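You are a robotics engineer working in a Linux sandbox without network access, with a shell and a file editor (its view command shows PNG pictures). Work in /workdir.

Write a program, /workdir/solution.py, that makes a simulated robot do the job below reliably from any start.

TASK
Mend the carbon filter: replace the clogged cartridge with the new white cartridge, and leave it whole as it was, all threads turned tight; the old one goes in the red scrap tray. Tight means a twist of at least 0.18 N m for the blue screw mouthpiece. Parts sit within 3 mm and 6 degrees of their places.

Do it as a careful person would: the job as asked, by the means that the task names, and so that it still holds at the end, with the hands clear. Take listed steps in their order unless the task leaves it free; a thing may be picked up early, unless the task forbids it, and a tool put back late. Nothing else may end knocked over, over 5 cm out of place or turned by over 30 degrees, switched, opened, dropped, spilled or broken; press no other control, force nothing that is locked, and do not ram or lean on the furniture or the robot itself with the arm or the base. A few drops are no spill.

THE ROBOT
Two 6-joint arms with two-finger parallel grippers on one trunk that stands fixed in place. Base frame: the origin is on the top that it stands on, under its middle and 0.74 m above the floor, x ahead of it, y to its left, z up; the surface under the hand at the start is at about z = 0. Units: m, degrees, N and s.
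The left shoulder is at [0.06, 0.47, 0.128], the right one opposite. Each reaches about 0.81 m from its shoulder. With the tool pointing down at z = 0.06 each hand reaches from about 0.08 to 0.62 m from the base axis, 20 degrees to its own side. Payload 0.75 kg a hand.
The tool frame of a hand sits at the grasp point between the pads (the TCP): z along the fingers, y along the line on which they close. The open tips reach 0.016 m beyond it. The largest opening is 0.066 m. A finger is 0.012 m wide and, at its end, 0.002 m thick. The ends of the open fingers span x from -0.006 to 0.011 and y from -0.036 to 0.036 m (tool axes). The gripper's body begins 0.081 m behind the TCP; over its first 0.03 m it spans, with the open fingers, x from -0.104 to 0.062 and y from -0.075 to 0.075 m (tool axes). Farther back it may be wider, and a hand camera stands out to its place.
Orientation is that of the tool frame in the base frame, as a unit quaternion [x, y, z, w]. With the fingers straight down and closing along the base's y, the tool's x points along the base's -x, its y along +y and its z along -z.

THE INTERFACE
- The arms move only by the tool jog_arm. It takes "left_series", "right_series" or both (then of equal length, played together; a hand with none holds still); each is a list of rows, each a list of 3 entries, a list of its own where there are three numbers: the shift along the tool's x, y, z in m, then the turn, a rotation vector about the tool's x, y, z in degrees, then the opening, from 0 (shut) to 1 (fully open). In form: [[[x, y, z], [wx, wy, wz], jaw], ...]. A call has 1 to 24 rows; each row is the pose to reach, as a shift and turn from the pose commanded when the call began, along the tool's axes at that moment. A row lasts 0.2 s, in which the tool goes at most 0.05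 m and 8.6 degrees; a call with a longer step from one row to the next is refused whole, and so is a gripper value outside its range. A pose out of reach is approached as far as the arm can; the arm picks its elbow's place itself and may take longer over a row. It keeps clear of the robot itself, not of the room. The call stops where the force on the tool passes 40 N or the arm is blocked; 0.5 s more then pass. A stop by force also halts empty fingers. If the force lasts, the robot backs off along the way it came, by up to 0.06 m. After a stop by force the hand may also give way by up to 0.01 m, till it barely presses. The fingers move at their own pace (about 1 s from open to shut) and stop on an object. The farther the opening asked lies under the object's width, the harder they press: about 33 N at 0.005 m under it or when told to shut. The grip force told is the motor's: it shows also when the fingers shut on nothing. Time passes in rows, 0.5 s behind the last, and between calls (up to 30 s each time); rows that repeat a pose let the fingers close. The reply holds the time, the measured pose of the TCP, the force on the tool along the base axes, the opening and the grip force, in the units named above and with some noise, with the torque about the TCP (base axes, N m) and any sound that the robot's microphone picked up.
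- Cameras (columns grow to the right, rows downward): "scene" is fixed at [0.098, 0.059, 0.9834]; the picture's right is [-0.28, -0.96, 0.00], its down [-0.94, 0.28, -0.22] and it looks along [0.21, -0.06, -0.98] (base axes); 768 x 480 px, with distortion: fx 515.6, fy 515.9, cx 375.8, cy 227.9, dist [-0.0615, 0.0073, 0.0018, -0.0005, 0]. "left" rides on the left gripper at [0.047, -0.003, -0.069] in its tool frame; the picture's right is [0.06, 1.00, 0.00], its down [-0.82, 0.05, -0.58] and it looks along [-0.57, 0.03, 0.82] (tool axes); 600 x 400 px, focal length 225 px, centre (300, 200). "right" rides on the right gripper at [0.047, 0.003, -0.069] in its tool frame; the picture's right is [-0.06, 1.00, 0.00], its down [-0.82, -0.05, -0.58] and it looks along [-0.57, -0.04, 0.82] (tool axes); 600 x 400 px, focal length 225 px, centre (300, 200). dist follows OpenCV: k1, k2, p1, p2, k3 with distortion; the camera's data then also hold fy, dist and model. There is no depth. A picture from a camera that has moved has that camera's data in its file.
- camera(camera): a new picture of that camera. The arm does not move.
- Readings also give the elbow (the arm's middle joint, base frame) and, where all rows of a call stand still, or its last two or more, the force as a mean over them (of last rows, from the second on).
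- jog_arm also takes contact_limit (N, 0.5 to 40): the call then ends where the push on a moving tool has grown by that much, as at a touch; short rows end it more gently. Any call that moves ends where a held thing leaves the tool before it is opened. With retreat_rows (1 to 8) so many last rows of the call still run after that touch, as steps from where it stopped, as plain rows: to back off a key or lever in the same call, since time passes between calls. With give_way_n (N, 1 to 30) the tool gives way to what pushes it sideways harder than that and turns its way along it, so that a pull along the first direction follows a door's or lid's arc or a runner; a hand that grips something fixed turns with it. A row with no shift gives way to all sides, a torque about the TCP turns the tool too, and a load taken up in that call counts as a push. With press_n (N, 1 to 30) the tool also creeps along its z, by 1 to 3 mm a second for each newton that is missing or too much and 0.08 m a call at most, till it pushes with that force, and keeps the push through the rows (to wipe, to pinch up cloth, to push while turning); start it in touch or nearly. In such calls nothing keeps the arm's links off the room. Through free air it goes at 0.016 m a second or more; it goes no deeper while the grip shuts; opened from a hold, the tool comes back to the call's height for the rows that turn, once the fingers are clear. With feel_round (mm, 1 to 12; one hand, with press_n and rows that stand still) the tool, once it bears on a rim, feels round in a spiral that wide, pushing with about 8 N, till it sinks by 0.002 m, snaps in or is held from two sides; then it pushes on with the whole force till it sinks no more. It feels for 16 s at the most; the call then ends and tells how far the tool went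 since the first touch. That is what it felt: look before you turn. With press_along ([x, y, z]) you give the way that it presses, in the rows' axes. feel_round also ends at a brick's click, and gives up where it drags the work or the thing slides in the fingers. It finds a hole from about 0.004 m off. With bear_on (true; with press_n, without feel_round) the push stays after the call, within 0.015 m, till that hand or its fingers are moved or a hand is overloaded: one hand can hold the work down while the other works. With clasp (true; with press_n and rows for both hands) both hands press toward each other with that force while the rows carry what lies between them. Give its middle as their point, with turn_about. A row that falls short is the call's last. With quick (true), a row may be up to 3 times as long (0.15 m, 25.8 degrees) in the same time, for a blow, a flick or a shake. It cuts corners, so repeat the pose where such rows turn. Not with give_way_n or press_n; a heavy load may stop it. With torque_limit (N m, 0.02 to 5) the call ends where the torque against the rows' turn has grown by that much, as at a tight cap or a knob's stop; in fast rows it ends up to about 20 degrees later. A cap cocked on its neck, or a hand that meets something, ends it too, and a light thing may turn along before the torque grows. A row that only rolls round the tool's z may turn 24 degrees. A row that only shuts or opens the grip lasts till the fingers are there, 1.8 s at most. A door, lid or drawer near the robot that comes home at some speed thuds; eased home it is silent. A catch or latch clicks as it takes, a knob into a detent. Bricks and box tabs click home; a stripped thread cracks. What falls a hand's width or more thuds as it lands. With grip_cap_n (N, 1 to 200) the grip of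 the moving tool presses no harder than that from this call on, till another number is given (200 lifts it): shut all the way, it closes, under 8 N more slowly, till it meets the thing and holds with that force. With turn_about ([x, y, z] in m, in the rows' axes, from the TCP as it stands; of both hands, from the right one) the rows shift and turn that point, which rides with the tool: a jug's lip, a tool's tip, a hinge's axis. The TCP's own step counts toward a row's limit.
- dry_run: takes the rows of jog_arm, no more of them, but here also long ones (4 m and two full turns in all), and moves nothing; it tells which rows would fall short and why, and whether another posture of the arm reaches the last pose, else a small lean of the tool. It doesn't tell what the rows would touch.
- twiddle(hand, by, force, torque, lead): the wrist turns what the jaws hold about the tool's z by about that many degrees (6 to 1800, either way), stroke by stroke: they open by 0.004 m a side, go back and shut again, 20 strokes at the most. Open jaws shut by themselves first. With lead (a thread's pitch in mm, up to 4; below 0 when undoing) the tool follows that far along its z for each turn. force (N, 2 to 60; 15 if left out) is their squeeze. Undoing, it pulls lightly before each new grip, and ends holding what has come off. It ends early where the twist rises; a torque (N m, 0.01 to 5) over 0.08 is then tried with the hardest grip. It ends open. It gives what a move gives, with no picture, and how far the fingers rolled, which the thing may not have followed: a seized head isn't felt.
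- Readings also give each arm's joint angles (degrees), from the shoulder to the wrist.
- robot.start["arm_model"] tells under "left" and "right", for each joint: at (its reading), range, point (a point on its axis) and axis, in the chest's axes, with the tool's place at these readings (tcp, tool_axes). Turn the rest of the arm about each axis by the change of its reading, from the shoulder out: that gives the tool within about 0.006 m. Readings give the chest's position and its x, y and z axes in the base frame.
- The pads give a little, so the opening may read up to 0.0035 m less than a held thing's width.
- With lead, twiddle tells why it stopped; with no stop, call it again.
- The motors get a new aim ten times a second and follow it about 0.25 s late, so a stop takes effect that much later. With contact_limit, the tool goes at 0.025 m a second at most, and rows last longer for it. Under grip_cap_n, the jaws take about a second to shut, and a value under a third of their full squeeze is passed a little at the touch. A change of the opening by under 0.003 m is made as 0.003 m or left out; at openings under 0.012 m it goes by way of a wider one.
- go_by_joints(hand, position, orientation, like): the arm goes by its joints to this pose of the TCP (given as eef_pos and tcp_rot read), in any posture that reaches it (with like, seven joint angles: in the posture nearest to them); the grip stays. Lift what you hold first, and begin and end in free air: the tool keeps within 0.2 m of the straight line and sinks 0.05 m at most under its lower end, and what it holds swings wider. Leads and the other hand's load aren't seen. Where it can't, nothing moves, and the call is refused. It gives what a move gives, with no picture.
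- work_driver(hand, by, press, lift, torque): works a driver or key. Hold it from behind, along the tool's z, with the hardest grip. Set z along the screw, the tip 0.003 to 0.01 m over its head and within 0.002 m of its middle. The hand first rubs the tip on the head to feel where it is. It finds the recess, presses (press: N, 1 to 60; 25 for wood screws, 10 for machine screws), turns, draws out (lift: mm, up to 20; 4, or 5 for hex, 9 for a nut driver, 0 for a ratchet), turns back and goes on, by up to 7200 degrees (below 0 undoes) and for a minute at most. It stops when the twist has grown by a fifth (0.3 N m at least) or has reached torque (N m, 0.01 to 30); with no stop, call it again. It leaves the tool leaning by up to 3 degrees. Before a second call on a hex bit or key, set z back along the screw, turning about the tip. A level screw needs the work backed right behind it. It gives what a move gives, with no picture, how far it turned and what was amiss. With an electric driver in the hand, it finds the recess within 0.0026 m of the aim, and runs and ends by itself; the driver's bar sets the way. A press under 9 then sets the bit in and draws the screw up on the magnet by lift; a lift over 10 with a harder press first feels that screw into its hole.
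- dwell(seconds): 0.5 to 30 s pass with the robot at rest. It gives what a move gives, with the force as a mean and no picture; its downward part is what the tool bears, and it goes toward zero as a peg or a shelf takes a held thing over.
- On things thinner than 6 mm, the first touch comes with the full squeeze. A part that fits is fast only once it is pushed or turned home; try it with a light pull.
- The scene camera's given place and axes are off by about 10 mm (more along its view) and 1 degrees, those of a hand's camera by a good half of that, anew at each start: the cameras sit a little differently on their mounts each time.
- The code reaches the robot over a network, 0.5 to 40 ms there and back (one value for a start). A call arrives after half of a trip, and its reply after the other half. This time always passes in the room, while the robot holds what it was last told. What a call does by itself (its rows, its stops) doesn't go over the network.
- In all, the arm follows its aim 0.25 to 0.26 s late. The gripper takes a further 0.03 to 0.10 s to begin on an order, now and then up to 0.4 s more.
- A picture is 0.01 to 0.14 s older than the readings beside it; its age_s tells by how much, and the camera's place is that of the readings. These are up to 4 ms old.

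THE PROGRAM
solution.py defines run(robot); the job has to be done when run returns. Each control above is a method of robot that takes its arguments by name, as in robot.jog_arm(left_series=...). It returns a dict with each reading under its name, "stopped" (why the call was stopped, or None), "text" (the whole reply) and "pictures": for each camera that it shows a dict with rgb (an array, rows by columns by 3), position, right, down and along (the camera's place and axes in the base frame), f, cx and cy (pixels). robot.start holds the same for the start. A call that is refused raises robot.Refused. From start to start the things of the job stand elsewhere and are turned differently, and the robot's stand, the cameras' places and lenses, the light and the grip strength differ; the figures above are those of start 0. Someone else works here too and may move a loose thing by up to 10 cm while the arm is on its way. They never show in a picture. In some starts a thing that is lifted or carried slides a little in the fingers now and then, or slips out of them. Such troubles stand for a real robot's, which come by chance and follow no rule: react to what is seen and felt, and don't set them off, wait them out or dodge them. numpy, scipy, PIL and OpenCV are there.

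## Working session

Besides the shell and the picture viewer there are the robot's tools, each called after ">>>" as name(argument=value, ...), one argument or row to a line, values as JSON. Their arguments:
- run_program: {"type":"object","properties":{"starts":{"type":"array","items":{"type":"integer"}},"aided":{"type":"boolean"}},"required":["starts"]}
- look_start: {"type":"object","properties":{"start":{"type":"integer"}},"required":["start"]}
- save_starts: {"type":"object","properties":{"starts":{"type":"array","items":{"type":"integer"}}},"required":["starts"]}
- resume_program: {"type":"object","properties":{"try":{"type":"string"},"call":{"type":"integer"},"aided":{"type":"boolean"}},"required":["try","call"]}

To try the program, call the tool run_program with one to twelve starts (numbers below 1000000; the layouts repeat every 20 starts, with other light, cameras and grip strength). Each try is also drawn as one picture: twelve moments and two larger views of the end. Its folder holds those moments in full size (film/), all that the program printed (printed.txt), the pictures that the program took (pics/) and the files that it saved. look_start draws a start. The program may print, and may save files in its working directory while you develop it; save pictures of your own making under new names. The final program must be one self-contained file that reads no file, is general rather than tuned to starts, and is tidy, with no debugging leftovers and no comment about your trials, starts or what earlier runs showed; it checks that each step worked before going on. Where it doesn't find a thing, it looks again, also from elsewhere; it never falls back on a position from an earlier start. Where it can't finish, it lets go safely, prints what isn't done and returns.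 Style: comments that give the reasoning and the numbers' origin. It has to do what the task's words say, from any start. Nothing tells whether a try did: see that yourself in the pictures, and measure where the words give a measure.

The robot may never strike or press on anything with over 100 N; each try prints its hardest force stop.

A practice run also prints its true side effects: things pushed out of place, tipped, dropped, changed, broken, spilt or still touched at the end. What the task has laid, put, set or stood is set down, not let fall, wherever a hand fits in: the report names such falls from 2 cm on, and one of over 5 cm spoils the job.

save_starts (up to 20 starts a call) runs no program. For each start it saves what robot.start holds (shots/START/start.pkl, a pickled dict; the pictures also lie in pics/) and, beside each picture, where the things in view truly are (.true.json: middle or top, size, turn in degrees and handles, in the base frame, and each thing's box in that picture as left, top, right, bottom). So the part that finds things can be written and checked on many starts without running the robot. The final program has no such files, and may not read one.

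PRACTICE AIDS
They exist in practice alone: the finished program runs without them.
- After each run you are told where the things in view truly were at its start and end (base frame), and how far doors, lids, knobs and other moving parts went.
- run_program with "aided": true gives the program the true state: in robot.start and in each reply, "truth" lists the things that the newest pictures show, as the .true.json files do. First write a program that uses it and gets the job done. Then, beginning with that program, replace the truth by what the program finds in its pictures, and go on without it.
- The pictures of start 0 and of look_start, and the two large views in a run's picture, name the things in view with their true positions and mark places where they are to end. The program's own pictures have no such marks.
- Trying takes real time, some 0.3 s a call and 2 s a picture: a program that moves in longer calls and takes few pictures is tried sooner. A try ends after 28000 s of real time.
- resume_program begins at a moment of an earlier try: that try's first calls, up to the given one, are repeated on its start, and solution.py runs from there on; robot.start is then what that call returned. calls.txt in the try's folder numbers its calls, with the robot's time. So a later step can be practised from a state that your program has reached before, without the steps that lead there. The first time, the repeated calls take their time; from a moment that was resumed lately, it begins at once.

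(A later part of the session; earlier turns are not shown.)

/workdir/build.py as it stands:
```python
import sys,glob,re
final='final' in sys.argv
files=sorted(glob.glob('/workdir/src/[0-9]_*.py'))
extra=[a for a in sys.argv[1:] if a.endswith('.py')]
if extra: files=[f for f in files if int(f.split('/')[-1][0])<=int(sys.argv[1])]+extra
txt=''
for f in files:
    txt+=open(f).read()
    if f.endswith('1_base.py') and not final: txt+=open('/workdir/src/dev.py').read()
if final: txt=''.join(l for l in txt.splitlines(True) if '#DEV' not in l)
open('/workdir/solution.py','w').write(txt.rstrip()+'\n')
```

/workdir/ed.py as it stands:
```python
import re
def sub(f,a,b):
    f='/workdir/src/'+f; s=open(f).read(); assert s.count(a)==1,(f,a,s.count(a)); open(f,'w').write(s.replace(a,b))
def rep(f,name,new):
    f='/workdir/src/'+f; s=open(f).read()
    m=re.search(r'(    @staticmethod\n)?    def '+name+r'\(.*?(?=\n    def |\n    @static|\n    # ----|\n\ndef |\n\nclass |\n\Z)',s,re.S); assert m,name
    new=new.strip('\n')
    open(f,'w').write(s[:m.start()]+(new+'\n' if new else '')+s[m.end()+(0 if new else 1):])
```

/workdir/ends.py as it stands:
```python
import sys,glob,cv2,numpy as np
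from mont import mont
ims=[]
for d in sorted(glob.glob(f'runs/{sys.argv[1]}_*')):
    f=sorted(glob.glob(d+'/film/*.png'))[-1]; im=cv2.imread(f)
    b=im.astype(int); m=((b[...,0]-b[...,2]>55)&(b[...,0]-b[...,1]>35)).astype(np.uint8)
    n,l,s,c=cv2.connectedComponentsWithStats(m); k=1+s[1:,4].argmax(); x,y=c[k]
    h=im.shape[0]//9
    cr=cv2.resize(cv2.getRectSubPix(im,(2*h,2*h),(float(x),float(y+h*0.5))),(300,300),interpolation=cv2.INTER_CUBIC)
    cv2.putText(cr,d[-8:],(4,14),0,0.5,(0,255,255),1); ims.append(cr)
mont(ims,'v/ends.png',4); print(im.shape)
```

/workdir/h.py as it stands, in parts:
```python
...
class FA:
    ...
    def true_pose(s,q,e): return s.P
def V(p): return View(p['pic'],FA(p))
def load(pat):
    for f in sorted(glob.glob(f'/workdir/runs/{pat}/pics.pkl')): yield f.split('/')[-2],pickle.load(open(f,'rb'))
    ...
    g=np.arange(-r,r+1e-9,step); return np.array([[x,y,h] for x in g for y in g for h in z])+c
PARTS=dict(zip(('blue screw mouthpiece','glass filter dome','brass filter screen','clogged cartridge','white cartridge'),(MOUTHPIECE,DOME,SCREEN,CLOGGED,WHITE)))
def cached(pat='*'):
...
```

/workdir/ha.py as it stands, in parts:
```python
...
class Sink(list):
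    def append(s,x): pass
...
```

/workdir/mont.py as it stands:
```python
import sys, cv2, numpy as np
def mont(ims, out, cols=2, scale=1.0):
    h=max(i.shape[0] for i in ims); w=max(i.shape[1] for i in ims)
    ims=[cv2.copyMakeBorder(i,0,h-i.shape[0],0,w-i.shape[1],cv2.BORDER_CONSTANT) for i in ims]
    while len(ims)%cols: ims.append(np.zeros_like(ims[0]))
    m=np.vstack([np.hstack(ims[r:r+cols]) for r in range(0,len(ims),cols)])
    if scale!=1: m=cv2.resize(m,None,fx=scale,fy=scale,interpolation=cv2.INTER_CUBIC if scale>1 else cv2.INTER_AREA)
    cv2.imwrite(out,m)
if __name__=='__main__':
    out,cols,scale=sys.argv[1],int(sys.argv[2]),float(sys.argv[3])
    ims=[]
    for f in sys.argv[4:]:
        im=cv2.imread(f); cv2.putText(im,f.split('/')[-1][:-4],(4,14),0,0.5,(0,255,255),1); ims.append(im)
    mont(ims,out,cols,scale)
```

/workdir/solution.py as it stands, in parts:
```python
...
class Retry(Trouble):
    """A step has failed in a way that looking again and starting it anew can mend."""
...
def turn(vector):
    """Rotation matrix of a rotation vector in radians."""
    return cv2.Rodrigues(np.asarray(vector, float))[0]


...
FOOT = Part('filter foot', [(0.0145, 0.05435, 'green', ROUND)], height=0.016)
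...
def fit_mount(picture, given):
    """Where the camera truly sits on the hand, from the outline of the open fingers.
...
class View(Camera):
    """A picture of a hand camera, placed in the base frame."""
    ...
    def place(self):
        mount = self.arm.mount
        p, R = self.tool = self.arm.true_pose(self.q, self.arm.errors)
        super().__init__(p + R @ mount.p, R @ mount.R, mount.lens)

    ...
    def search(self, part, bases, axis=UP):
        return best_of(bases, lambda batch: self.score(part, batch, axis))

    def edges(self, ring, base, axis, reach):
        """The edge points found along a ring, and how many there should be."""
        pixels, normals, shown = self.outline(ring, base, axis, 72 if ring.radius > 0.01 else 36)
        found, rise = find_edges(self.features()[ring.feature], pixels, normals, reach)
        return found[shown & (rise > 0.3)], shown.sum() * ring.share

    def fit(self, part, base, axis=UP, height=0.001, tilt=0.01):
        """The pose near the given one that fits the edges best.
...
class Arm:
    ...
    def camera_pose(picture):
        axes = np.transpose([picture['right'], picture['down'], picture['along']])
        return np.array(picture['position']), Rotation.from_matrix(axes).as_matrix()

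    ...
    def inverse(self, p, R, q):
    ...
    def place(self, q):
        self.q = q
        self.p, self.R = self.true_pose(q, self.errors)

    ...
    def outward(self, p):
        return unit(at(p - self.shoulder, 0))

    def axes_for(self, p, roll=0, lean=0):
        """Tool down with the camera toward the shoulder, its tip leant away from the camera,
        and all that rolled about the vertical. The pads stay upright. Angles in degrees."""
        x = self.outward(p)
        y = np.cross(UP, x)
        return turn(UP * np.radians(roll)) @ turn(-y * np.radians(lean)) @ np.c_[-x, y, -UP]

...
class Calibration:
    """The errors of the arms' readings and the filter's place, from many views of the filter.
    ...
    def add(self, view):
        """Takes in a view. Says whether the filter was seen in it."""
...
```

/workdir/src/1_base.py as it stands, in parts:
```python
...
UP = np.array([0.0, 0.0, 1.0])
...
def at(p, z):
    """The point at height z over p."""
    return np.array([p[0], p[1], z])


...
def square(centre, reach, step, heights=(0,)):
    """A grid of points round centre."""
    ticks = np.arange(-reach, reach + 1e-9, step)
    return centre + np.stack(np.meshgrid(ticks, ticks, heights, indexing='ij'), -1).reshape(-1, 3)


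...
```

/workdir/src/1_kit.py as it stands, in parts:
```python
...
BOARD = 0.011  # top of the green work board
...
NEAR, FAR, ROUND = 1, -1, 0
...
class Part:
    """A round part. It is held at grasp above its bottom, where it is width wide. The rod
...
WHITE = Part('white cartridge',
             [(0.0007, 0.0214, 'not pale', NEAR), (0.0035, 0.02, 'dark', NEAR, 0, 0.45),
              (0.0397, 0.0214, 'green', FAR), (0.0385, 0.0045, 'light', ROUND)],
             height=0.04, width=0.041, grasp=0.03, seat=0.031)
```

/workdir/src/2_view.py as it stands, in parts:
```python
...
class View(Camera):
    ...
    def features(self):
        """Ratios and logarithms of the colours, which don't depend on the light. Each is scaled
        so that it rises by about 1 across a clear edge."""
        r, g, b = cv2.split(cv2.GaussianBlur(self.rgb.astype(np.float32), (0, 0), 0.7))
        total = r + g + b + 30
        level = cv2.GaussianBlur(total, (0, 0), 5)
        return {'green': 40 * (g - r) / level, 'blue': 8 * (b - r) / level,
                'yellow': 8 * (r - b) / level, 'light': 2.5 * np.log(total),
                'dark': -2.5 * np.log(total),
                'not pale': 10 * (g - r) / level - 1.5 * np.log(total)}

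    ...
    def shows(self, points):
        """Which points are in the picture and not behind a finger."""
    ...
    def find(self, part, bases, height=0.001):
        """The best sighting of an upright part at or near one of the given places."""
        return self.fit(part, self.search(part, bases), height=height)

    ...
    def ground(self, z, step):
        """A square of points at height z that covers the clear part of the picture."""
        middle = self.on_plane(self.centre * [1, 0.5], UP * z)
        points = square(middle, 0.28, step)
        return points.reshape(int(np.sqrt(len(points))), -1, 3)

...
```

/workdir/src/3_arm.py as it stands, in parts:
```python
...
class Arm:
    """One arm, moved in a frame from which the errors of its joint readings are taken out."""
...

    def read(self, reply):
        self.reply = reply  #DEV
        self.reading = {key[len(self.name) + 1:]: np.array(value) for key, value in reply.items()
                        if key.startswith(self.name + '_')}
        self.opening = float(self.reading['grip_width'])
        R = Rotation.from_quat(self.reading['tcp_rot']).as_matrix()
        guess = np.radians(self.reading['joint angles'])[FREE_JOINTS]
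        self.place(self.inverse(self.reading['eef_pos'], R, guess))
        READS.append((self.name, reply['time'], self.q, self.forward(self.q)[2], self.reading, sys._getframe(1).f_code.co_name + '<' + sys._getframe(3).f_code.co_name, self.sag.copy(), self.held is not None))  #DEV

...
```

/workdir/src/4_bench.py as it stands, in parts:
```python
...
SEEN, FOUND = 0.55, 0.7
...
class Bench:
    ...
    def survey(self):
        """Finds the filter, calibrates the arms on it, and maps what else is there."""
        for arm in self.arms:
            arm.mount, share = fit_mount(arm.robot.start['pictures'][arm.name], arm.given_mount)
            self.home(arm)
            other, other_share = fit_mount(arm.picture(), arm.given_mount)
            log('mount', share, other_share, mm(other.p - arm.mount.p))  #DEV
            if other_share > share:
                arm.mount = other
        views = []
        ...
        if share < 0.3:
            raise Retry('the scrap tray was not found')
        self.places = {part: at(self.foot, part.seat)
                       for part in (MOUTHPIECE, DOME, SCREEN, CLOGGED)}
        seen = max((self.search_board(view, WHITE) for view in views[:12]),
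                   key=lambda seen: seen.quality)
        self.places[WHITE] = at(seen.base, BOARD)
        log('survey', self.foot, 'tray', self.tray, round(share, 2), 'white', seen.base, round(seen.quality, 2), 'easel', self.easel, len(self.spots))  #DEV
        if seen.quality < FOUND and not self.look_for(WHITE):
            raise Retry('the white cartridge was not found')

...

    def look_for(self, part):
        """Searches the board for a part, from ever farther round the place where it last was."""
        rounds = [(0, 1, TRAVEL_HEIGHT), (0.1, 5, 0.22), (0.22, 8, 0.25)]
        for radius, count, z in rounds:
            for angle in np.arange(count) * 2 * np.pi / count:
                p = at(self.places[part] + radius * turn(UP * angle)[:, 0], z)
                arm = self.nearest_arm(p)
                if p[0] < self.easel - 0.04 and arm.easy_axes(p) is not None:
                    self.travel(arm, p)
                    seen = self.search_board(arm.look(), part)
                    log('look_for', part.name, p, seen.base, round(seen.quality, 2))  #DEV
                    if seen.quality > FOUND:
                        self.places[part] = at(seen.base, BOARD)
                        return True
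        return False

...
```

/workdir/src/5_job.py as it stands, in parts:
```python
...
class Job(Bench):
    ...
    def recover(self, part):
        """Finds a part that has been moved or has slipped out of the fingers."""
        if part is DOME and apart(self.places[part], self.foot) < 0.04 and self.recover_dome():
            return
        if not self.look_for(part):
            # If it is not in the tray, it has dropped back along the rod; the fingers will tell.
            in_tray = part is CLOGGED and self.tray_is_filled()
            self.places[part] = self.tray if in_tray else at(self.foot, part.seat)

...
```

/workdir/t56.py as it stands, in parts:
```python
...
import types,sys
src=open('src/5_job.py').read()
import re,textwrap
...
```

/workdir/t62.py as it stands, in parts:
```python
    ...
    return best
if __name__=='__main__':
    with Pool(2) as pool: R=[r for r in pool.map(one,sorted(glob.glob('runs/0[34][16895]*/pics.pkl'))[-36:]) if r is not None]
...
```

```bash
cd /workdir && grep -h "^survey" runs/03[5-9]*/log.txt runs/041*/log.txt | sed 's/.*white \[.*\] \([0-9.]*\) easel.*/\1/' | sort -n | tr '\n' ' '; echo; cat > t63.py <<'EOF'
from h import *
from multiprocessing import Pool
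from scipy.spatial.transform import Rotation
exec(open('src/3_arm.py').read().replace('    def read(self, reply):','    def read(self, reply):\n        self.q=None; return'))
OLD=Part('white cartridge', [(0.0007, 0.0214, 'not pale', NEAR), (0.0397, 0.0214, 'green', FAR),(0.0385, 0.0045, 'light', ROUND)],height=0.04, width=0.041, grasp=0.03, seat=0.031)
class Rb: start=pickle.load(open(sorted(glob.glob('shots/*/start.pkl'))[0],'rb'))
ARMS={n:Arm(Rb,n) for n in ('left','right')}
def visible(view, part, z, step):
    bases = view.ground(z, step).reshape(-1, 3)
    return bases[view.shows(bases + UP * part.height)]
def one(f):
    cv2.setNumThreads(1)
    d=f.split('/')[-2]; P=pickle.load(open(f,'rb'))
    T=next((p['all'] for p in P if 'white cartridge' in p['all']),None)
    if not T: return None
    w=np.array(T['white cartridge']['centre']); out=[]
    views=[]
    for p in [p for p in P if p['tag'].startswith(('sweep','calibrate'))][:12]:
        late=[q for q in P if q['arm']==p['arm']][-1]; A=ARMS[p['arm']]
        p0,R0=A.true_pose(p['q'],p['errors']); p1,R1=A.true_pose(p['q'],late['errors'])
        q=dict(p); q['tcp']=p['tcp']+p1-p0; q['tR']=R1@R0.T@p['tR']; q['mount']=late['mount']; views.append(V(q))
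    for W in (OLD,WHITE):
        S=[v.find(W,square(at(w,BOARD),0.03,0.002),height=0.003) for v in views if v.shows(w[None,None]+UP*0.02)[0,0]]
        out.append(max(s.quality for s in S))
    return d,*out
if __name__=='__main__':
    with Pool(2) as pool: R=[r for r in pool.map(one,sorted(glob.glob('runs/0[34][168945]*/pics.pkl'))[-56:]) if r is not None]
    print(np.sort([r[1] for r in R])); print(np.sort([r[2] for r in R])); print(sorted(R,key=lambda r:r[2])[:3])
EOF
OMP_NUM_THREADS=1 python3 t63.py
```

```text
0.47 0.62 0.73 0.74 0.82 0.85 0.86 0.89 0.93 0.94 0.95 0.95 0.95 0.96 0.97 0.97 0.97 0.98 0.99 0.99 0.99 0.99 0.99 1.0 1.0 1.0 1.0 1.0 1.0 1.0 1.0 1.0 1.0 1.0 1.0 1.0 1.0 1.0 1.0 1.0 1.0 1.0 1.0 1.0 1.0 1.0 
[0.49 0.62 0.67 0.75 0.81 0.84 0.84 0.84 0.85 0.89 0.89 0.92 0.93 0.95 0.95 0.96 0.96 0.97 0.97 0.97 0.98 0.98 0.98 0.99 0.99 0.99 0.99 0.99 1.   1.   1.   1.   1.   1.   1.   1.   1.   1.   1.
 1.   1.   1.   1.   1.   1.   1.   1.   1.   1.   1.   1.   1.   1.   1.   1.   1.  ]
[0.52 0.62 0.65 0.72 0.77 0.78 0.82 0.82 0.84 0.84 0.87 0.87 0.89 0.89 0.9  0.9  0.91 0.91 0.92 0.92 0.92 0.92 0.92 0.94 0.94 0.94 0.94 0.95 0.95 0.97 0.97 0.97 0.97 0.98 0.98 0.98 0.98 0.98 0.99
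 0.99 0.99 0.99 0.99 1.   1.   1.   1.   1.   1.   1.   1.   1.   1.   1.   1.   1.  ]
[('039_start213', np.float64(0.4939759036144578), np.float64(0.519893899204244)), ('036_start152', np.float64(0.6705882352941176), np.float64(0.6164729661445174)), ('038_start233', np.float64(0.625), np.float64(0.6526104417670683))]
```

```bash
cd /workdir && python3 - <<'EOF'
from ed import *
sub('4_bench.py',"""        if seen.quality < FOUND and not self.look_for(WHITE):
            raise Retry('the white cartridge was not found')""","""        centres = (seen.base, self.foot)
        if seen.quality < FOUND and not any(self.look_for(WHITE, centre) for centre in centres):
            raise Retry('the white cartridge was not found')""")
sub('4_bench.py','''    def look_for(self, part):
        """Searches the board for a part, from ever farther round the place where it last was."""''','''    def look_for(self, part, centre):
        """Searches the board for a part, from ever farther round a likely place."""''')
sub('4_bench.py',"p = at(self.places[part] + radius * turn(UP * angle)[:, 0], z)","p = at(centre + radius * turn(UP * angle)[:, 0], z)")
sub('5_job.py',"        if not self.look_for(part):","        if not self.look_for(part, self.places[part]):")
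EOF
grep -n "look_for(" src/[0-9]*.py; python3 build.py final && python3 -m py_compile solution.py; awk 'length>100' solution.py; grep -n "DEV\|truth\|log(" solution.py | grep -v "np.log"; cp solution.py final_042.py; python3 -c "
import solution as s, numpy as np
print(s.WHITE.radius, s.WHITE.rings)"
```

```text
src/4_bench.py:175:        if seen.quality < FOUND and not any(self.look_for(WHITE, centre) for centre in centres):
src/4_bench.py:234:    def look_for(self, part, centre):
src/5_job.py:310:        if not self.look_for(part, self.places[part]):
0.0214 [Ring(z=0.0007, radius=0.0214, feature='not pale', side=1, slope=0, share=1), Ring(z=0.0035, radius=0.02, feature='dark', side=1, slope=0, share=0.45), Ring(z=0.0397, radius=0.0214, feature='green', side=-1, slope=0, share=1), Ring(z=0.0385, radius=0.0045, feature='light', side=0, slope=0, share=1)]
```

>>> run_program(
  starts=[320,321,322,323,326,327,328,329,331,333,335,336],
  aided=false,
)

```text
start 320: the program ran to its end; ended at 1987 s after 1361 calls; force stops 0; side effects: none; picture: runs/042_start320/film.png
truly, at the start (base frame, m): white cartridge middle [0.273, -0.193, 0.031], turned 171.0 degrees; glass filter dome middle [0.355, 0.052, 0.065], turned -90.0 degrees; blue screw mouthpiece middle [0.355, 0.052, 0.121], turned -90.0 degrees; scrap top [0.315, 0.287, 0.015], turned -90.0 degrees; steel filter foot middle [0.366, 0.052, 0.064], turned -90.0 degrees; red scrap tray middle [0.315, 0.287, 0.02], turned -90.0 degrees; green work board middle [0.465, 0.052, 0.006], turned -90.0 degrees; filter leaflet middle [0.622, 0.052, 0.144], turned -90.0 degrees
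truly, at the end (base frame, m): glass filter dome middle [0.355, 0.053, 0.065], turned -87.0 degrees; blue screw mouthpiece middle [0.355, 0.053, 0.121], turned -133.0 degrees; clogged cartridge middle [0.316, 0.286, 0.035], turned -77.0 degrees; scrap top [0.315, 0.287, 0.015], turned -90.0 degrees; red scrap tray middle [0.315, 0.287, 0.02], turned -90.0 degrees; steel filter foot middle [0.366, 0.053, 0.064], turned -93.0 degrees; green work board middle [0.465, 0.052, 0.006], turned -90.0 degrees; filter leaflet middle [0.622, 0.052, 0.144], turned -90.0 degrees
The filter is mended.

start 321: the program ran to its end; ended at 1804 s after 1285 calls; force stops 0; side effects: none; picture: runs/042_start321/film.png
truly, at the start (base frame, m): white cartridge middle [0.228, -0.262, 0.031], turned -54.0 degrees; glass filter dome middle [0.255, 0.002, 0.065], turned -90.0 degrees; blue screw mouthpiece middle [0.255, 0.002, 0.121], turned -90.0 degrees; scrap top [0.215, 0.237, 0.015], turned -90.0 degrees; filter leaflet middle [0.522, 0.002, 0.144], turned -90.0 degrees; steel filter foot middle [0.266, 0.002, 0.064], turned -90.0 degrees; green work board middle [0.365, 0.002, 0.006], turned -90.0 degrees; red scrap tray middle [0.215, 0.237, 0.02], turned -90.0 degrees
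truly, at the end (base frame, m): glass filter dome middle [0.253, 0.002, 0.065], turned -94.0 degrees; blue screw mouthpiece middle [0.253, 0.002, 0.121], turned -137.0 degrees; clogged cartridge middle [0.216, 0.237, 0.035], turned -78.0 degrees; scrap top [0.215, 0.237, 0.015], turned -90.0 degrees; red scrap tray middle [0.215, 0.237, 0.02], turned -90.0 degrees; filter leaflet middle [0.522, 0.002, 0.144], turned -90.0 degrees; green work board middle [0.365, 0.002, 0.006], turned -90.0 degrees; steel filter foot middle [0.265, 0.001, 0.064], turned -94.0 degrees
The filter is mended.

start 322: the program ran to its end; ended at 1649 s after 1204 calls; force stops 0; side effects: none; picture: runs/042_start322/film.png
truly, at the start (base frame, m): white cartridge middle [0.253, -0.219, 0.031], turned -56.0 degrees; glass filter dome middle [0.255, 0.002, 0.065], turned -90.0 degrees; blue screw mouthpiece middle [0.255, 0.002, 0.121], turned -90.0 degrees; scrap top [0.215, 0.237, 0.015], turned -90.0 degrees; filter leaflet middle [0.522, 0.002, 0.144], turned -90.0 degrees; steel filter foot middle [0.266, 0.002, 0.064], turned -90.0 degrees; green work board middle [0.365, 0.002, 0.006], turned -90.0 degrees; red scrap tray middle [0.215, 0.237, 0.02], turned -90.0 degrees
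truly, at the end (base frame, m): glass filter dome middle [0.256, 0.002, 0.065], turned -90.0 degrees; blue screw mouthpiece middle [0.255, 0.003, 0.121], turned 3.0 degrees; clogged cartridge middle [0.216, 0.235, 0.035], turned -79.0 degrees; scrap top [0.215, 0.237, 0.015], turned -90.0 degrees; red scrap tray middle [0.215, 0.237, 0.02], turned -90.0 degrees; filter leaflet middle [0.522, 0.002, 0.144], turned -90.0 degrees; green work board middle [0.365, 0.002, 0.006], turned -90.0 degrees; steel filter foot middle [0.266, 0.003, 0.064], turned -91.0 degrees
The filter is mended.

start 323: the program ran to its end; ended at 2095 s after 1424 calls; force stops 0; side effects: none; picture: runs/042_start323/film.png
truly, at the start (base frame, m): white cartridge middle [0.344, -0.114, 0.031], turned -152.0 degrees; glass filter dome middle [0.305, 0.052, 0.065], turned -90.0 degrees; blue screw mouthpiece middle [0.305, 0.052, 0.121], turned -90.0 degrees; scrap top [0.265, 0.287, 0.015], turned -90.0 degrees; red scrap tray middle [0.265, 0.287, 0.02], turned -90.0 degrees; steel filter foot middle [0.316, 0.052, 0.064], turned -90.0 degrees; green work board middle [0.415, 0.052, 0.006], turned -90.0 degrees; filter leaflet middle [0.572, 0.052, 0.144], turned -90.0 degrees
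truly, at the end (base frame, m): glass filter dome middle [0.299, 0.056, 0.065], turned -93.0 degrees; blue screw mouthpiece middle [0.3, 0.055, 0.121], turned -15.0 degrees; clogged cartridge middle [0.266, 0.285, 0.035], turned -72.0 degrees; scrap top [0.265, 0.287, 0.015], turned -90.0 degrees; red scrap tray middle [0.265, 0.287, 0.02], turned -90.0 degrees; filter leaflet middle [0.572, 0.052, 0.144], turned -90.0 degrees; steel filter foot middle [0.311, 0.053, 0.064], turned -96.0 degrees; green work board middle [0.415, 0.052, 0.006], turned -90.0 degrees
Starting a step anew: the fingers do not get round the brass screen.
The brass screen missed the rod.
The filter is mended.

start 326: the program ran to its end; ended at 2066 s after 1439 calls; force stops 0; side effects: none; picture: runs/042_start326/film.png
truly, at the start (base frame, m): white cartridge middle [0.242, -0.232, 0.031], turned -80.0 degrees; glass filter dome middle [0.305, -0.048, 0.065], turned -90.0 degrees; blue screw mouthpiece middle [0.305, -0.048, 0.121], turned -90.0 degrees; scrap top [0.265, 0.187, 0.015], turned -90.0 degrees; steel filter foot middle [0.316, -0.048, 0.064], turned -90.0 degrees; red scrap tray middle [0.265, 0.187, 0.02], turned -90.0 degrees; green work board middle [0.415, -0.048, 0.006], turned -90.0 degrees; filter leaflet middle [0.572, -0.048, 0.144], turned -90.0 degrees
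truly, at the end (base frame, m): white cartridge middle [0.308, -0.047, 0.051], turned -73.0 degrees; brass filter screen middle [0.309, -0.047, 0.079], turned -86.0 degrees; glass filter dome middle [0.308, -0.046, 0.065], turned -90.0 degrees; blue screw mouthpiece middle [0.308, -0.047, 0.121], turned -7.0 degrees; clogged cartridge middle [0.266, 0.184, 0.035], turned -72.0 degrees; scrap top [0.265, 0.187, 0.015], turned -90.0 degrees; red scrap tray middle [0.265, 0.187, 0.02], turned -90.0 degrees; filter leaflet middle [0.572, -0.048, 0.144], turned -90.0 degrees; steel filter foot middle [0.319, -0.046, 0.064], turned -89.0 degrees; green work board middle [0.415, -0.048, 0.006], turned -90.0 degrees
Starting a step anew: the clogged cartridge is not in the fingers.
The filter is mended.

start 327: the program ran to its end; ended at 2105 s after 1379 calls; force stops 0; side effects: none; picture: runs/042_start327/film.png
truly, at the start (base frame, m): white cartridge middle [0.221, -0.285, 0.031], turned 12.0 degrees; glass filter dome middle [0.255, 0.002, 0.065], turned -90.0 degrees; blue screw mouthpiece middle [0.255, 0.002, 0.121], turned -90.0 degrees; scrap top [0.215, 0.237, 0.015], turned -90.0 degrees; red scrap tray middle [0.215, 0.237, 0.02], turned -90.0 degrees; steel filter foot middle [0.266, 0.002, 0.064], turned -90.0 degrees; filter leaflet middle [0.522, 0.002, 0.144], turned -90.0 degrees; green work board middle [0.365, 0.002, 0.006], turned -90.0 degrees
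truly, at the end (base frame, m): glass filter dome middle [0.252, 0.003, 0.065], turned -94.0 degrees; blue screw mouthpiece middle [0.252, 0.004, 0.121], turned -11.0 degrees; clogged cartridge middle [0.216, 0.236, 0.035], turned -79.0 degrees; scrap top [0.215, 0.237, 0.015], turned -90.0 degrees; red scrap tray middle [0.215, 0.237, 0.02], turned -90.0 degrees; filter leaflet middle [0.522, 0.002, 0.144], turned -90.0 degrees; green work board middle [0.365, 0.002, 0.006], turned -90.0 degrees; steel filter foot middle [0.263, 0.003, 0.064], turned -94.0 degrees
The filter is mended.

start 328: the program ran to its end; ended at 1652 s after 1210 calls; force stops 0; side effects: none; picture: runs/042_start328/film.png
truly, at the start (base frame, m): white cartridge middle [0.193, -0.253, 0.031], turned -125.0 degrees; glass filter dome middle [0.305, -0.048, 0.065], turned -90.0 degrees; blue screw mouthpiece middle [0.305, -0.048, 0.121], turned -90.0 degrees; scrap top [0.265, 0.187, 0.015], turned -90.0 degrees; steel filter foot middle [0.316, -0.048, 0.064], turned -90.0 degrees; red scrap tray middle [0.265, 0.187, 0.02], turned -90.0 degrees; green work board middle [0.415, -0.048, 0.006], turned -90.0 degrees; filter leaflet middle [0.572, -0.048, 0.144], turned -90.0 degrees
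truly, at the end (base frame, m): white cartridge middle [0.305, -0.046, 0.051], turned -125.0 degrees; brass filter screen middle [0.306, -0.046, 0.079], turned -56.0 degrees; glass filter dome middle [0.305, -0.046, 0.065], turned -128.0 degrees; blue screw mouthpiece middle [0.305, -0.046, 0.121], turned -123.0 degrees; clogged cartridge middle [0.265, 0.186, 0.035], turned -79.0 degrees; scrap top [0.265, 0.187, 0.015], turned -90.0 degrees; red scrap tray middle [0.265, 0.187, 0.02], turned -90.0 degrees; steel filter foot middle [0.316, -0.047, 0.064], turned -92.0 degrees; filter leaflet middle [0.572, -0.048, 0.144], turned -90.0 degrees; green work board middle [0.415, -0.048, 0.006], turned -90.0 degrees
Starting a step anew: the glass dome is not where it was.
The filter is mended.

start 329: the program ran to its end; ended at 1863 s after 1304 calls; force stops 0; side effects: none; picture: runs/042_start329/film.png
truly, at the start (base frame, m): white cartridge middle [0.142, -0.22, 0.031], turned -33.0 degrees; glass filter dome middle [0.255, 0.002, 0.065], turned -90.0 degrees; blue screw mouthpiece middle [0.255, 0.002, 0.121], turned -90.0 degrees; scrap top [0.215, 0.237, 0.015], turned -90.0 degrees; red scrap tray middle [0.215, 0.237, 0.02], turned -90.0 degrees; filter leaflet middle [0.522, 0.002, 0.144], turned -90.0 degrees; steel filter foot middle [0.266, 0.002, 0.064], turned -90.0 degrees; green work board middle [0.365, 0.002, 0.006], turned -90.0 degrees
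truly, at the end (base frame, m): glass filter dome middle [0.256, 0.002, 0.065], turned -65.0 degrees; blue screw mouthpiece middle [0.256, 0.002, 0.121], turned -18.0 degrees; clogged cartridge middle [0.218, 0.235, 0.035], turned -78.0 degrees; scrap top [0.215, 0.237, 0.015], turned -90.0 degrees; red scrap tray middle [0.215, 0.237, 0.02], turned -90.0 degrees; filter leaflet middle [0.522, 0.002, 0.144], turned -90.0 degrees; green work board middle [0.365, 0.002, 0.006], turned -90.0 degrees; steel filter foot middle [0.267, 0.001, 0.064], turned -93.0 degrees
The filter is mended.

start 331: the program ran to its end; ended at 2284 s after 1476 calls; force stops 0; side effects: none; picture: runs/042_start331/film.png
truly, at the start (base frame, m): white cartridge middle [0.412, -0.191, 0.031], turned 82.0 degrees; glass filter dome middle [0.355, 0.002, 0.065], turned -90.0 degrees; blue screw mouthpiece middle [0.355, 0.002, 0.121], turned -90.0 degrees; scrap top [0.315, 0.237, 0.015], turned -90.0 degrees; steel filter foot middle [0.366, 0.002, 0.064], turned -90.0 degrees; green work board middle [0.465, 0.002, 0.006], turned -90.0 degrees; red scrap tray middle [0.315, 0.237, 0.02], turned -90.0 degrees; filter leaflet middle [0.622, 0.002, 0.144], turned -90.0 degrees
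truly, at the end (base frame, m): glass filter dome middle [0.352, 0.007, 0.065], turned -92.0 degrees; blue screw mouthpiece middle [0.353, 0.007, 0.121], turned 128.0 degrees; clogged cartridge middle [0.316, 0.236, 0.035], turned -73.0 degrees; scrap top [0.315, 0.237, 0.015], turned -90.0 degrees; red scrap tray middle [0.315, 0.237, 0.02], turned -90.0 degrees; steel filter foot middle [0.364, 0.006, 0.064], turned -92.0 degrees; green work board middle [0.465, 0.002, 0.006], turned -90.0 degrees; filter leaflet middle [0.622, 0.002, 0.144], turned -90.0 degrees
The filter is mended.

start 333: the program ran to its end; ended at 2416 s after 1545 calls; force stops 0; side effects: none; picture: runs/042_start333/film.png
truly, at the start (base frame, m): white cartridge middle [0.127, -0.202, 0.031], turned 10.0 degrees; glass filter dome middle [0.255, 0.002, 0.065], turned -90.0 degrees; blue screw mouthpiece middle [0.255, 0.002, 0.121], turned -90.0 degrees; scrap top [0.215, 0.237, 0.015], turned -90.0 degrees; red scrap tray middle [0.215, 0.237, 0.02], turned -90.0 degrees; steel filter foot middle [0.266, 0.002, 0.064], turned -90.0 degrees; filter leaflet middle [0.522, 0.002, 0.144], turned -90.0 degrees; green work board middle [0.365, 0.002, 0.006], turned -90.0 degrees
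truly, at the end (base frame, m): glass filter dome middle [0.253, 0.005, 0.065], turned -92.0 degrees; blue screw mouthpiece middle [0.254, 0.004, 0.121], turned -8.0 degrees; clogged cartridge middle [0.215, 0.236, 0.035], turned -79.0 degrees; scrap top [0.215, 0.237, 0.015], turned -90.0 degrees; red scrap tray middle [0.215, 0.237, 0.02], turned -90.0 degrees; filter leaflet middle [0.522, 0.002, 0.144], turned -90.0 degrees; green work board middle [0.365, 0.002, 0.006], turned -90.0 degrees; steel filter foot middle [0.265, 0.004, 0.064], turned -92.0 degrees
The filter is mended.

start 335: the program ran to its end; ended at 1878 s after 1287 calls; force stops 0; side effects: none; picture: runs/042_start335/film.png
truly, at the start (base frame, m): white cartridge middle [0.279, -0.201, 0.031], turned 66.0 degrees; glass filter dome middle [0.305, -0.048, 0.065], turned -90.0 degrees; blue screw mouthpiece middle [0.305, -0.048, 0.121], turned -90.0 degrees; scrap top [0.265, 0.187, 0.015], turned -90.0 degrees; steel filter foot middle [0.316, -0.048, 0.064], turned -90.0 degrees; red scrap tray middle [0.265, 0.187, 0.02], turned -90.0 degrees; green work board middle [0.415, -0.048, 0.006], turned -90.0 degrees; filter leaflet middle [0.572, -0.048, 0.144], turned -90.0 degrees
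truly, at the end (base frame, m): brass filter screen middle [0.304, -0.046, 0.079], turned -101.0 degrees; glass filter dome middle [0.305, -0.046, 0.065], turned -94.0 degrees; blue screw mouthpiece middle [0.304, -0.047, 0.121], turned -11.0 degrees; clogged cartridge middle [0.267, 0.187, 0.035], turned -79.0 degrees; scrap top [0.265, 0.187, 0.015], turned -90.0 degrees; red scrap tray middle [0.265, 0.187, 0.02], turned -90.0 degrees; steel filter foot middle [0.315, -0.047, 0.064], turned -93.0 degrees; filter leaflet middle [0.572, -0.048, 0.144], turned -90.0 degrees; green work board middle [0.415, -0.048, 0.006], turned -90.0 degrees
The filter is mended.

start 336: the program ran to its end; ended at 2057 s after 1440 calls; force stops 0; side effects: none; picture: runs/042_start336/film.png
truly, at the start (base frame, m): white cartridge middle [0.185, -0.125, 0.031], turned -34.0 degrees; glass filter dome middle [0.305, 0.052, 0.065], turned -90.0 degrees; blue screw mouthpiece middle [0.305, 0.052, 0.121], turned -90.0 degrees; scrap top [0.265, 0.287, 0.015], turned -90.0 degrees; steel filter foot middle [0.316, 0.052, 0.064], turned -90.0 degrees; red scrap tray middle [0.265, 0.287, 0.02], turned -90.0 degrees; green work board middle [0.415, 0.052, 0.006], turned -90.0 degrees; filter leaflet middle [0.572, 0.052, 0.144], turned -90.0 degrees
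truly, at the end (base frame, m): glass filter dome middle [0.305, 0.052, 0.065], turned -84.0 degrees; blue screw mouthpiece middle [0.305, 0.053, 0.121], turned -14.0 degrees; clogged cartridge middle [0.264, 0.286, 0.035], turned -72.0 degrees; scrap top [0.265, 0.287, 0.015], turned -90.0 degrees; red scrap tray middle [0.265, 0.287, 0.02], turned -90.0 degrees; steel filter foot middle [0.316, 0.052, 0.064], turned -91.0 degrees; filter leaflet middle [0.572, 0.052, 0.144], turned -90.0 degrees; green work board middle [0.415, 0.052, 0.006], turned -90.0 degrees
The white cartridge missed the rod.
Starting a step anew: the filter is not to be seen.
Starting a step anew: the glass dome is not in the fingers.
Starting a step anew: the glass dome is not in the fingers.
The filter is mended.
```

```bash
cd /workdir && python3 ends.py 042 && cmp solution.py runs/042_start336/solution.py && echo same
```

```text
(400, 640, 3)
same
```

View /workdir/v/ends.png

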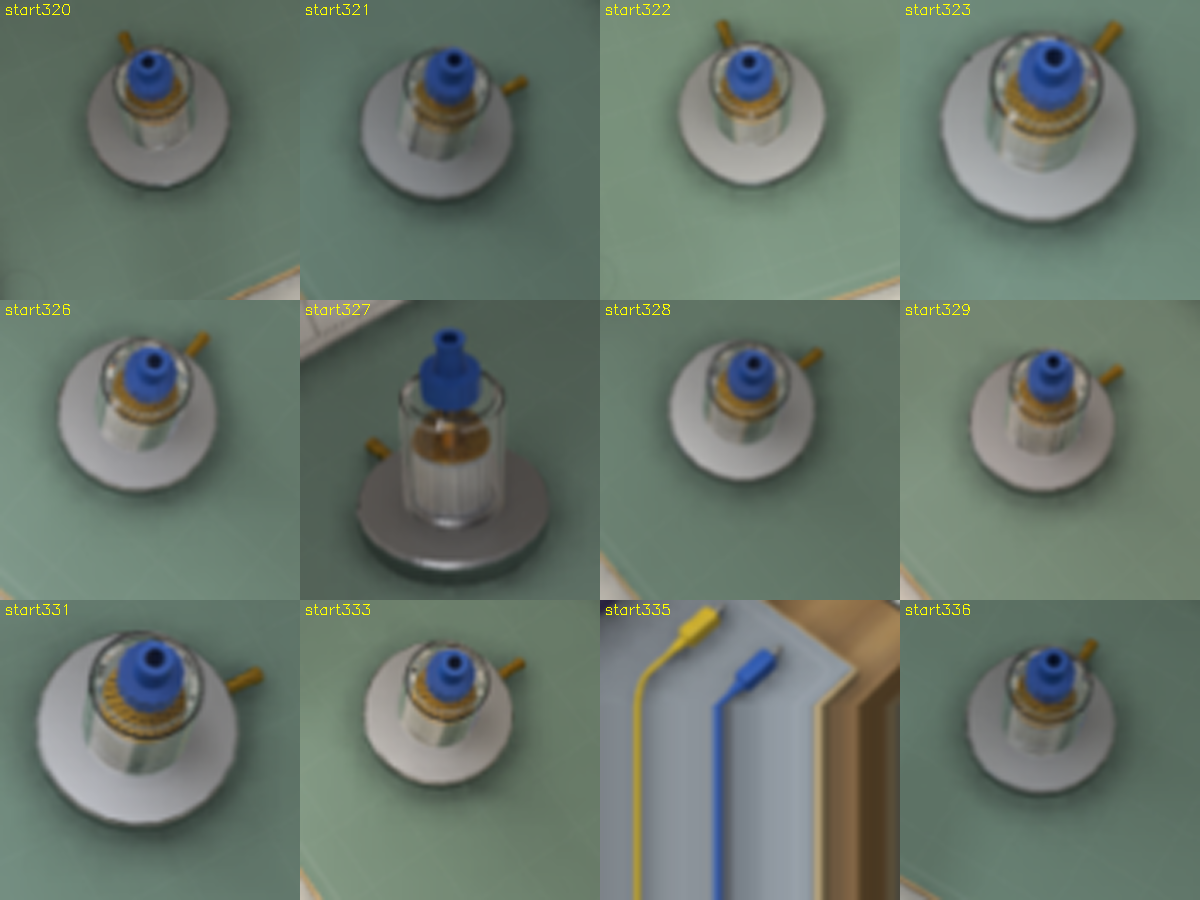

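```bash
cd /workdir && python3 - <<'EOF'
import glob,cv2
from mont import mont
ims=[cv2.imread(sorted(glob.glob(f'runs/042_start{s}/film/*.png'))[-1]) for s in (335,336,326,323)]
for im,s in zip(ims,(335,336,326,323)): cv2.putText(im,str(s),(6,40),0,.7,(0,255,255),2)
mont(ims,'v/a.png',2)
EOF
cat runs/042_start336/printed.txt; python3 - <<'EOF'
import json,glob,numpy as np
np.set_printoptions(suppress=True,precision=3,linewidth=200)
d='/workdir/runs/042_start336'
fs=sorted(glob.glob(d+'/pics/*.json'),key=lambda f:int(f.split('/')[-1].split('_')[0]))[3:]
calls=[l.split() for l in open(d+'/calls.txt')]
cams=[c for c in calls if c[3]=='camera']; last=None; out=[]
for f,c in zip(fs,cams):
    t=float(c[1]); j=json.load(open(f)); p=np.array(j['position'])
    if 700<t<1750 and (last is None or np.linalg.norm(p-last)>0.012): out.append(f"{f.split('/')[-1][:-5]}@{t:.0f}{p}"); last=p
print(' '.join(out))
EOF
```

```text
The white cartridge missed the rod.
Starting a step anew: the filter is not to be seen.
Starting a step anew: the glass dome is not in the fingers.
Starting a step anew: the glass dome is not in the fingers.
The filter is mended.
549_left@703[0.278 0.086 0.127] 567_left@724[0.279 0.086 0.229] 570_left@728[0.231 0.317 0.231] 573_left@730[0.228 0.315 0.146] 580_left@738[0.23  0.315 0.111] 592_left@750[0.234 0.31  0.251] 600_right@761[ 0.166 -0.184  0.143] 617_right@786[ 0.167 -0.186  0.1  ] 628_right@795[ 0.166 -0.186  0.131] 633_right@802[ 0.281 -0.005  0.217] 715_right@948[ 0.284 -0.002  0.236] 722_right@954[0.285 0.001 0.217] 857_right@1255[ 0.285 -0.     0.2  ] 869_right@1268[ 0.284 -0.003  0.125] 891_right@1294[ 0.217 -0.093  0.115] 904_right@1312[ 0.217 -0.091  0.091] 924_right@1345[ 0.215 -0.092  0.122] 930_right@1351[ 0.282 -0.004  0.209] 938_right@1360[ 0.217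 -0.094  0.122] 944_right@1366[ 0.217 -0.092  0.09 ] 951_right@1374[ 0.218 -0.091  0.117] 963_right@1384[ 0.217 -0.09   0.091] 980_right@1409[ 0.217 -0.091  0.121] 985_right@1416[ 0.282 -0.004  0.211] 1002_right@1444[ 0.283 -0.004  0.198] 1036_right@1510[ 0.284 -0.003  0.184] 1043_right@1517[ 0.282 -0.005  0.151] 1063_left@1544[0.311 0.202 0.183] 1074_left@1554[0.312 0.202 0.134] 1095_left@1588[0.313 0.202 0.164] 1105_left@1598[0.312 0.201 0.245] 1109_left@1602[0.299 0.201 0.184] 1120_left@1612[0.3   0.2   0.135] 1131_left@1622[0.301 0.201 0.164] 1141_left@1632[0.3   0.2   0.245] 1145_left@1635[0.297 0.203 0.183] 1156_left@1646[0.297 0.204 0.134] 1167_left@1655[0.297 0.204 0.165] 1172_left@1661[0.28  0.086 0.253] 1192_left@1686[0.279 0.086 0.173] 1201_left@1694[0.28  0.085 0.16 ] 1224_left@1719[0.222 0.198 0.143] 1235_left@1729[0.223 0.199 0.097] 1246_left@1738[0.223 0.199 0.129] 1251_left@1744[0.28  0.085 0.216]
```

View /workdir/v/a.png

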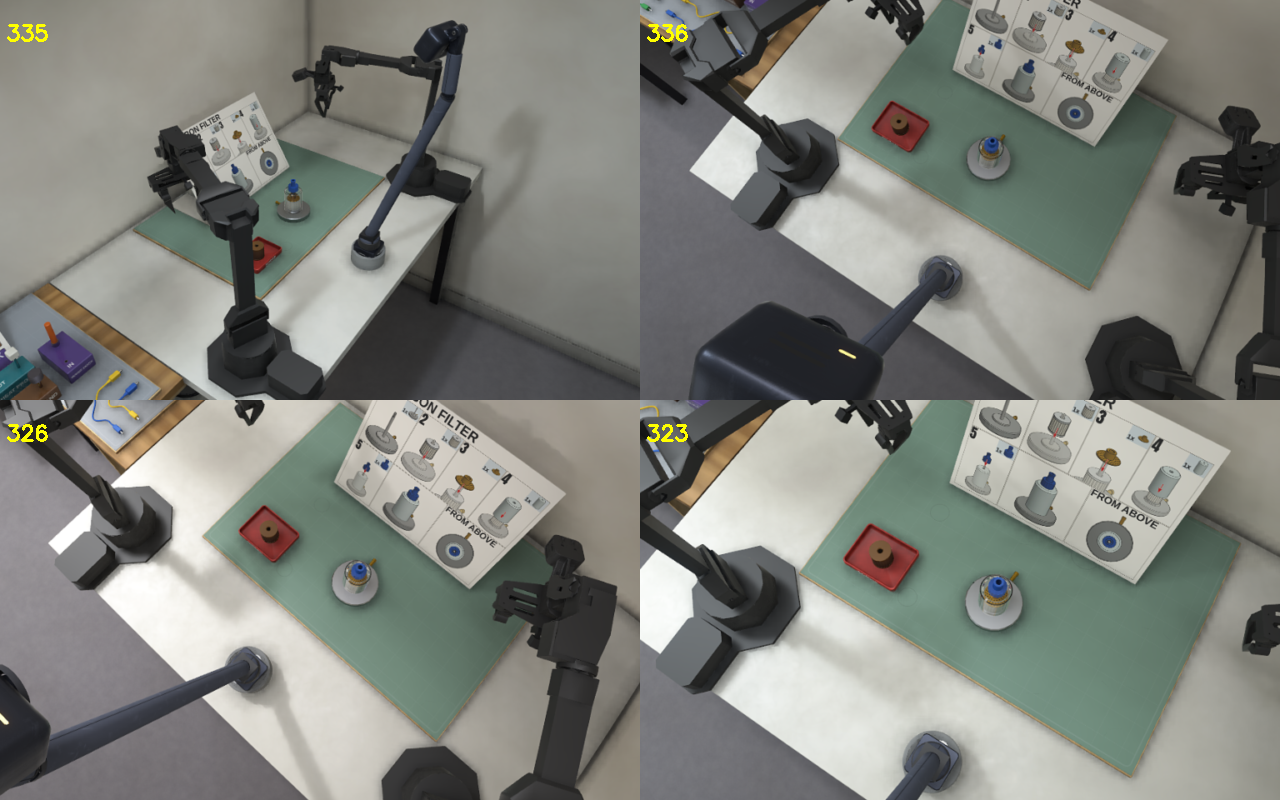

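```bash
cd /workdir && python3 - <<'EOF'
import cv2,numpy as np
from mont import mont
ims=[]
for n in (857,930,985,1002):
    im=cv2.imread(f'runs/042_start336/pics/{n}_right.png'); cv2.putText(im,str(n),(6,20),0,.6,(0,255,255),1); ims.append(im)
mont(ims,'v/a.png',2)
EOF
grep -n "^cal\|^mount" runs/036_start1*/log.txt | head -0; ls -d runs/*start*16 runs/*start*36 runs/*start*56 2>/dev/null
```

```text
runs/034_start116
runs/039_start216
runs/042_start336
```

View /workdir/v/a.png

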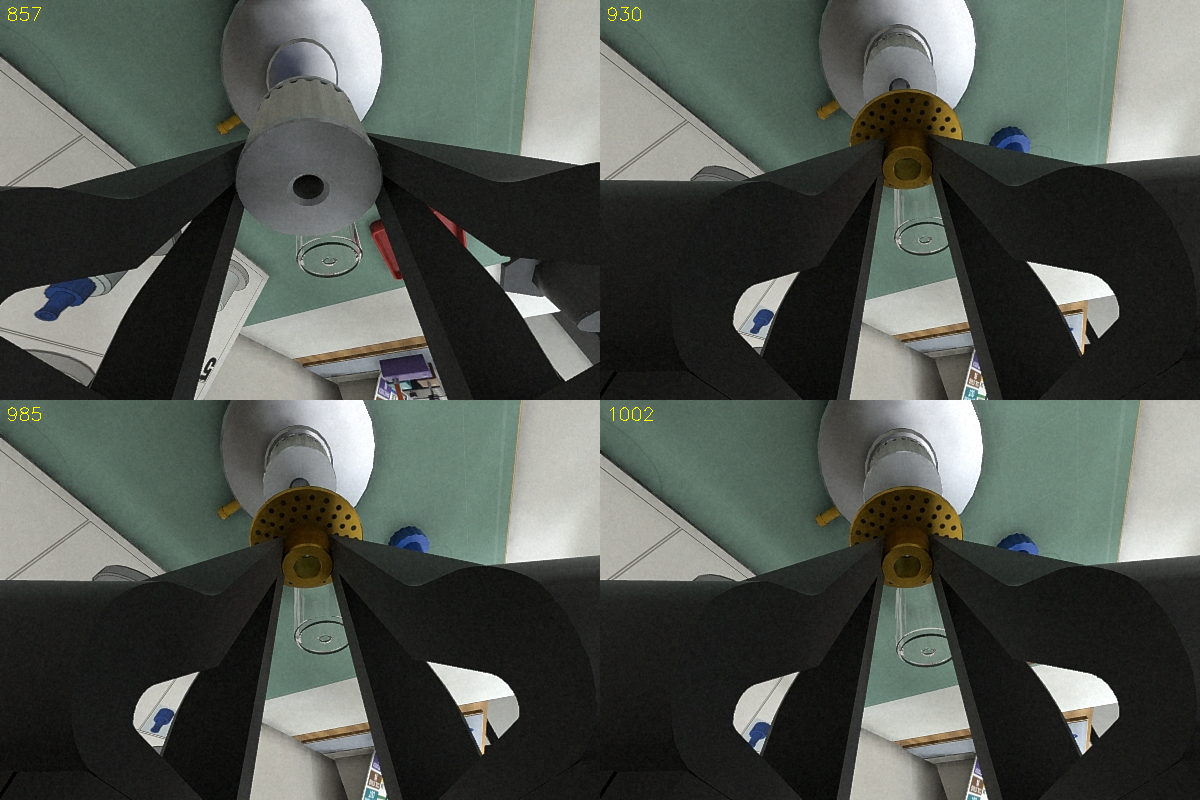

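>>> save_starts(
  starts=[336],
)

```text
shots/336: start.pkl, pics/000_scene.true.json, pics/000_right.true.json, pics/000_left.true.json
```

```bash
cd /workdir && cat > t64.py <<'EOF'
import pickle,glob,json,sys,numpy as np,cv2
np.set_printoptions(suppress=True,precision=2,linewidth=200)
import solution as S
from solution import *
def setup(run,start):
    class Rb: pass
    Rb.start=pickle.load(open(f'shots/{start}/start.pkl','rb'))
    arms={n:Arm(Rb,n) for n in ('left','right')}
    for a in arms.values(): a.mount=fit_mount(Rb.start['pictures'][a.name],a.given_mount)[0]
    d=f'runs/{run}_start{start}/pics/'
    fs=sorted(glob.glob(d+'*.json'),key=lambda f:int(f.split('/')[-1].split('_')[0]))[3:]
    def view(f,opening=0.066):
        a=arms[f.split('_')[-1][:-5]]; j=json.load(open(f)); c,Rc=Arm.camera_pose(j); R=Rc@a.given_mount.R.T; p=c-R@a.given_mount.p
        g=a.q0.copy(); g[0]+=np.arcsin(np.cross(a.outward(a.p0),a.outward(p))[2])*a.axes[0,2]; g[5]=np.arctan2(*(R[:2,1]@a.axes_for(p)[:2,:2]))*a.roll_sign
        a.opening=opening; a.place(a.inverse(p,R,g)); j['rgb']=cv2.imread(f[:-5]+'.png')[...,::-1].copy(); return View(j,a)
    return arms,fs,view,d
if __name__=='__main__':
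    arms,fs,view,d=setup('042',336)
    cal=Calibration(list(arms.values()),np.array([0.305,0.052,BOARD]))
    for f in fs[8:26]: print(cal.add(view(f)),end=' ')
    print(cal.foot*1000)
    for n,o in ((633,.04),(715,.04),(722,.04),(857,.04),(930,.016),(985,.016),(1002,.016),(1036,.016)):
        v=view(d+f'{n}_right.json',o); bases=square(cal.foot,0.008,0.001); b=v.search(FOOT,bases); s=v.fit(FOOT,b); s0=v.fit(FOOT,cal.foot)
        print(n,'search',(b-cal.foot)*1000,'fit',(s.base-cal.foot)*1000,'%.2f'%s.quality,len(s.edges[0]),'| from known',(s0.base-cal.foot)*1000,'%.2f'%s0.quality,'lean',np.degrees(np.arccos(-v.tool[1][2,2])).round(1))
EOF
python3 t64.py
```

```text
True True True True True True True True True True True True True True True True True True [307.01  52.45  11.  ]
633 search [1. 1. 0.] fit [ 0.46  1.1  -0.82] 0.48 25 | from known [ 0.49  1.11 -0.82] 0.48 lean 9.6
715 search [0. 1. 0.] fit [ 0.44  1.94 -0.69] 0.52 26 | from known [ 0.41  1.9  -0.74] 0.52 lean 9.3
722 search [0. 1. 0.] fit [ 0.18  1.05 -0.81] 0.50 26 | from known [ 0.12  0.97 -0.77] 0.48 lean 7.5
857 search [0. 2. 0.] fit [ 0.11  1.67 -0.78] 0.54 30 | from known [ 0.08  1.69 -0.71] 0.52 lean 6.4
930 search [2. 7. 0.] fit [ 2.21  6.48 -0.91] 0.38 19 | from known [ 0.05  1.37 -0.5 ] 0.61 lean 9.9
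985 search [2. 4. 0.] fit [ 0.09  1.87 -0.11] 0.55 28 | from known [ 0.24  1.8  -0.73] 0.59 lean 9.6
1002 search [-1.  0.  0.] fit [ 0.68  2.14 -1.27] 0.63 29 | from known [ 0.71  2.18 -1.34] 0.61 lean 9.6
1036 search [1. 2. 0.] fit [ 0.75  2.12 -1.35] 0.71 30 | from known [ 0.75  2.13 -1.35] 0.69 lean 8.0
```

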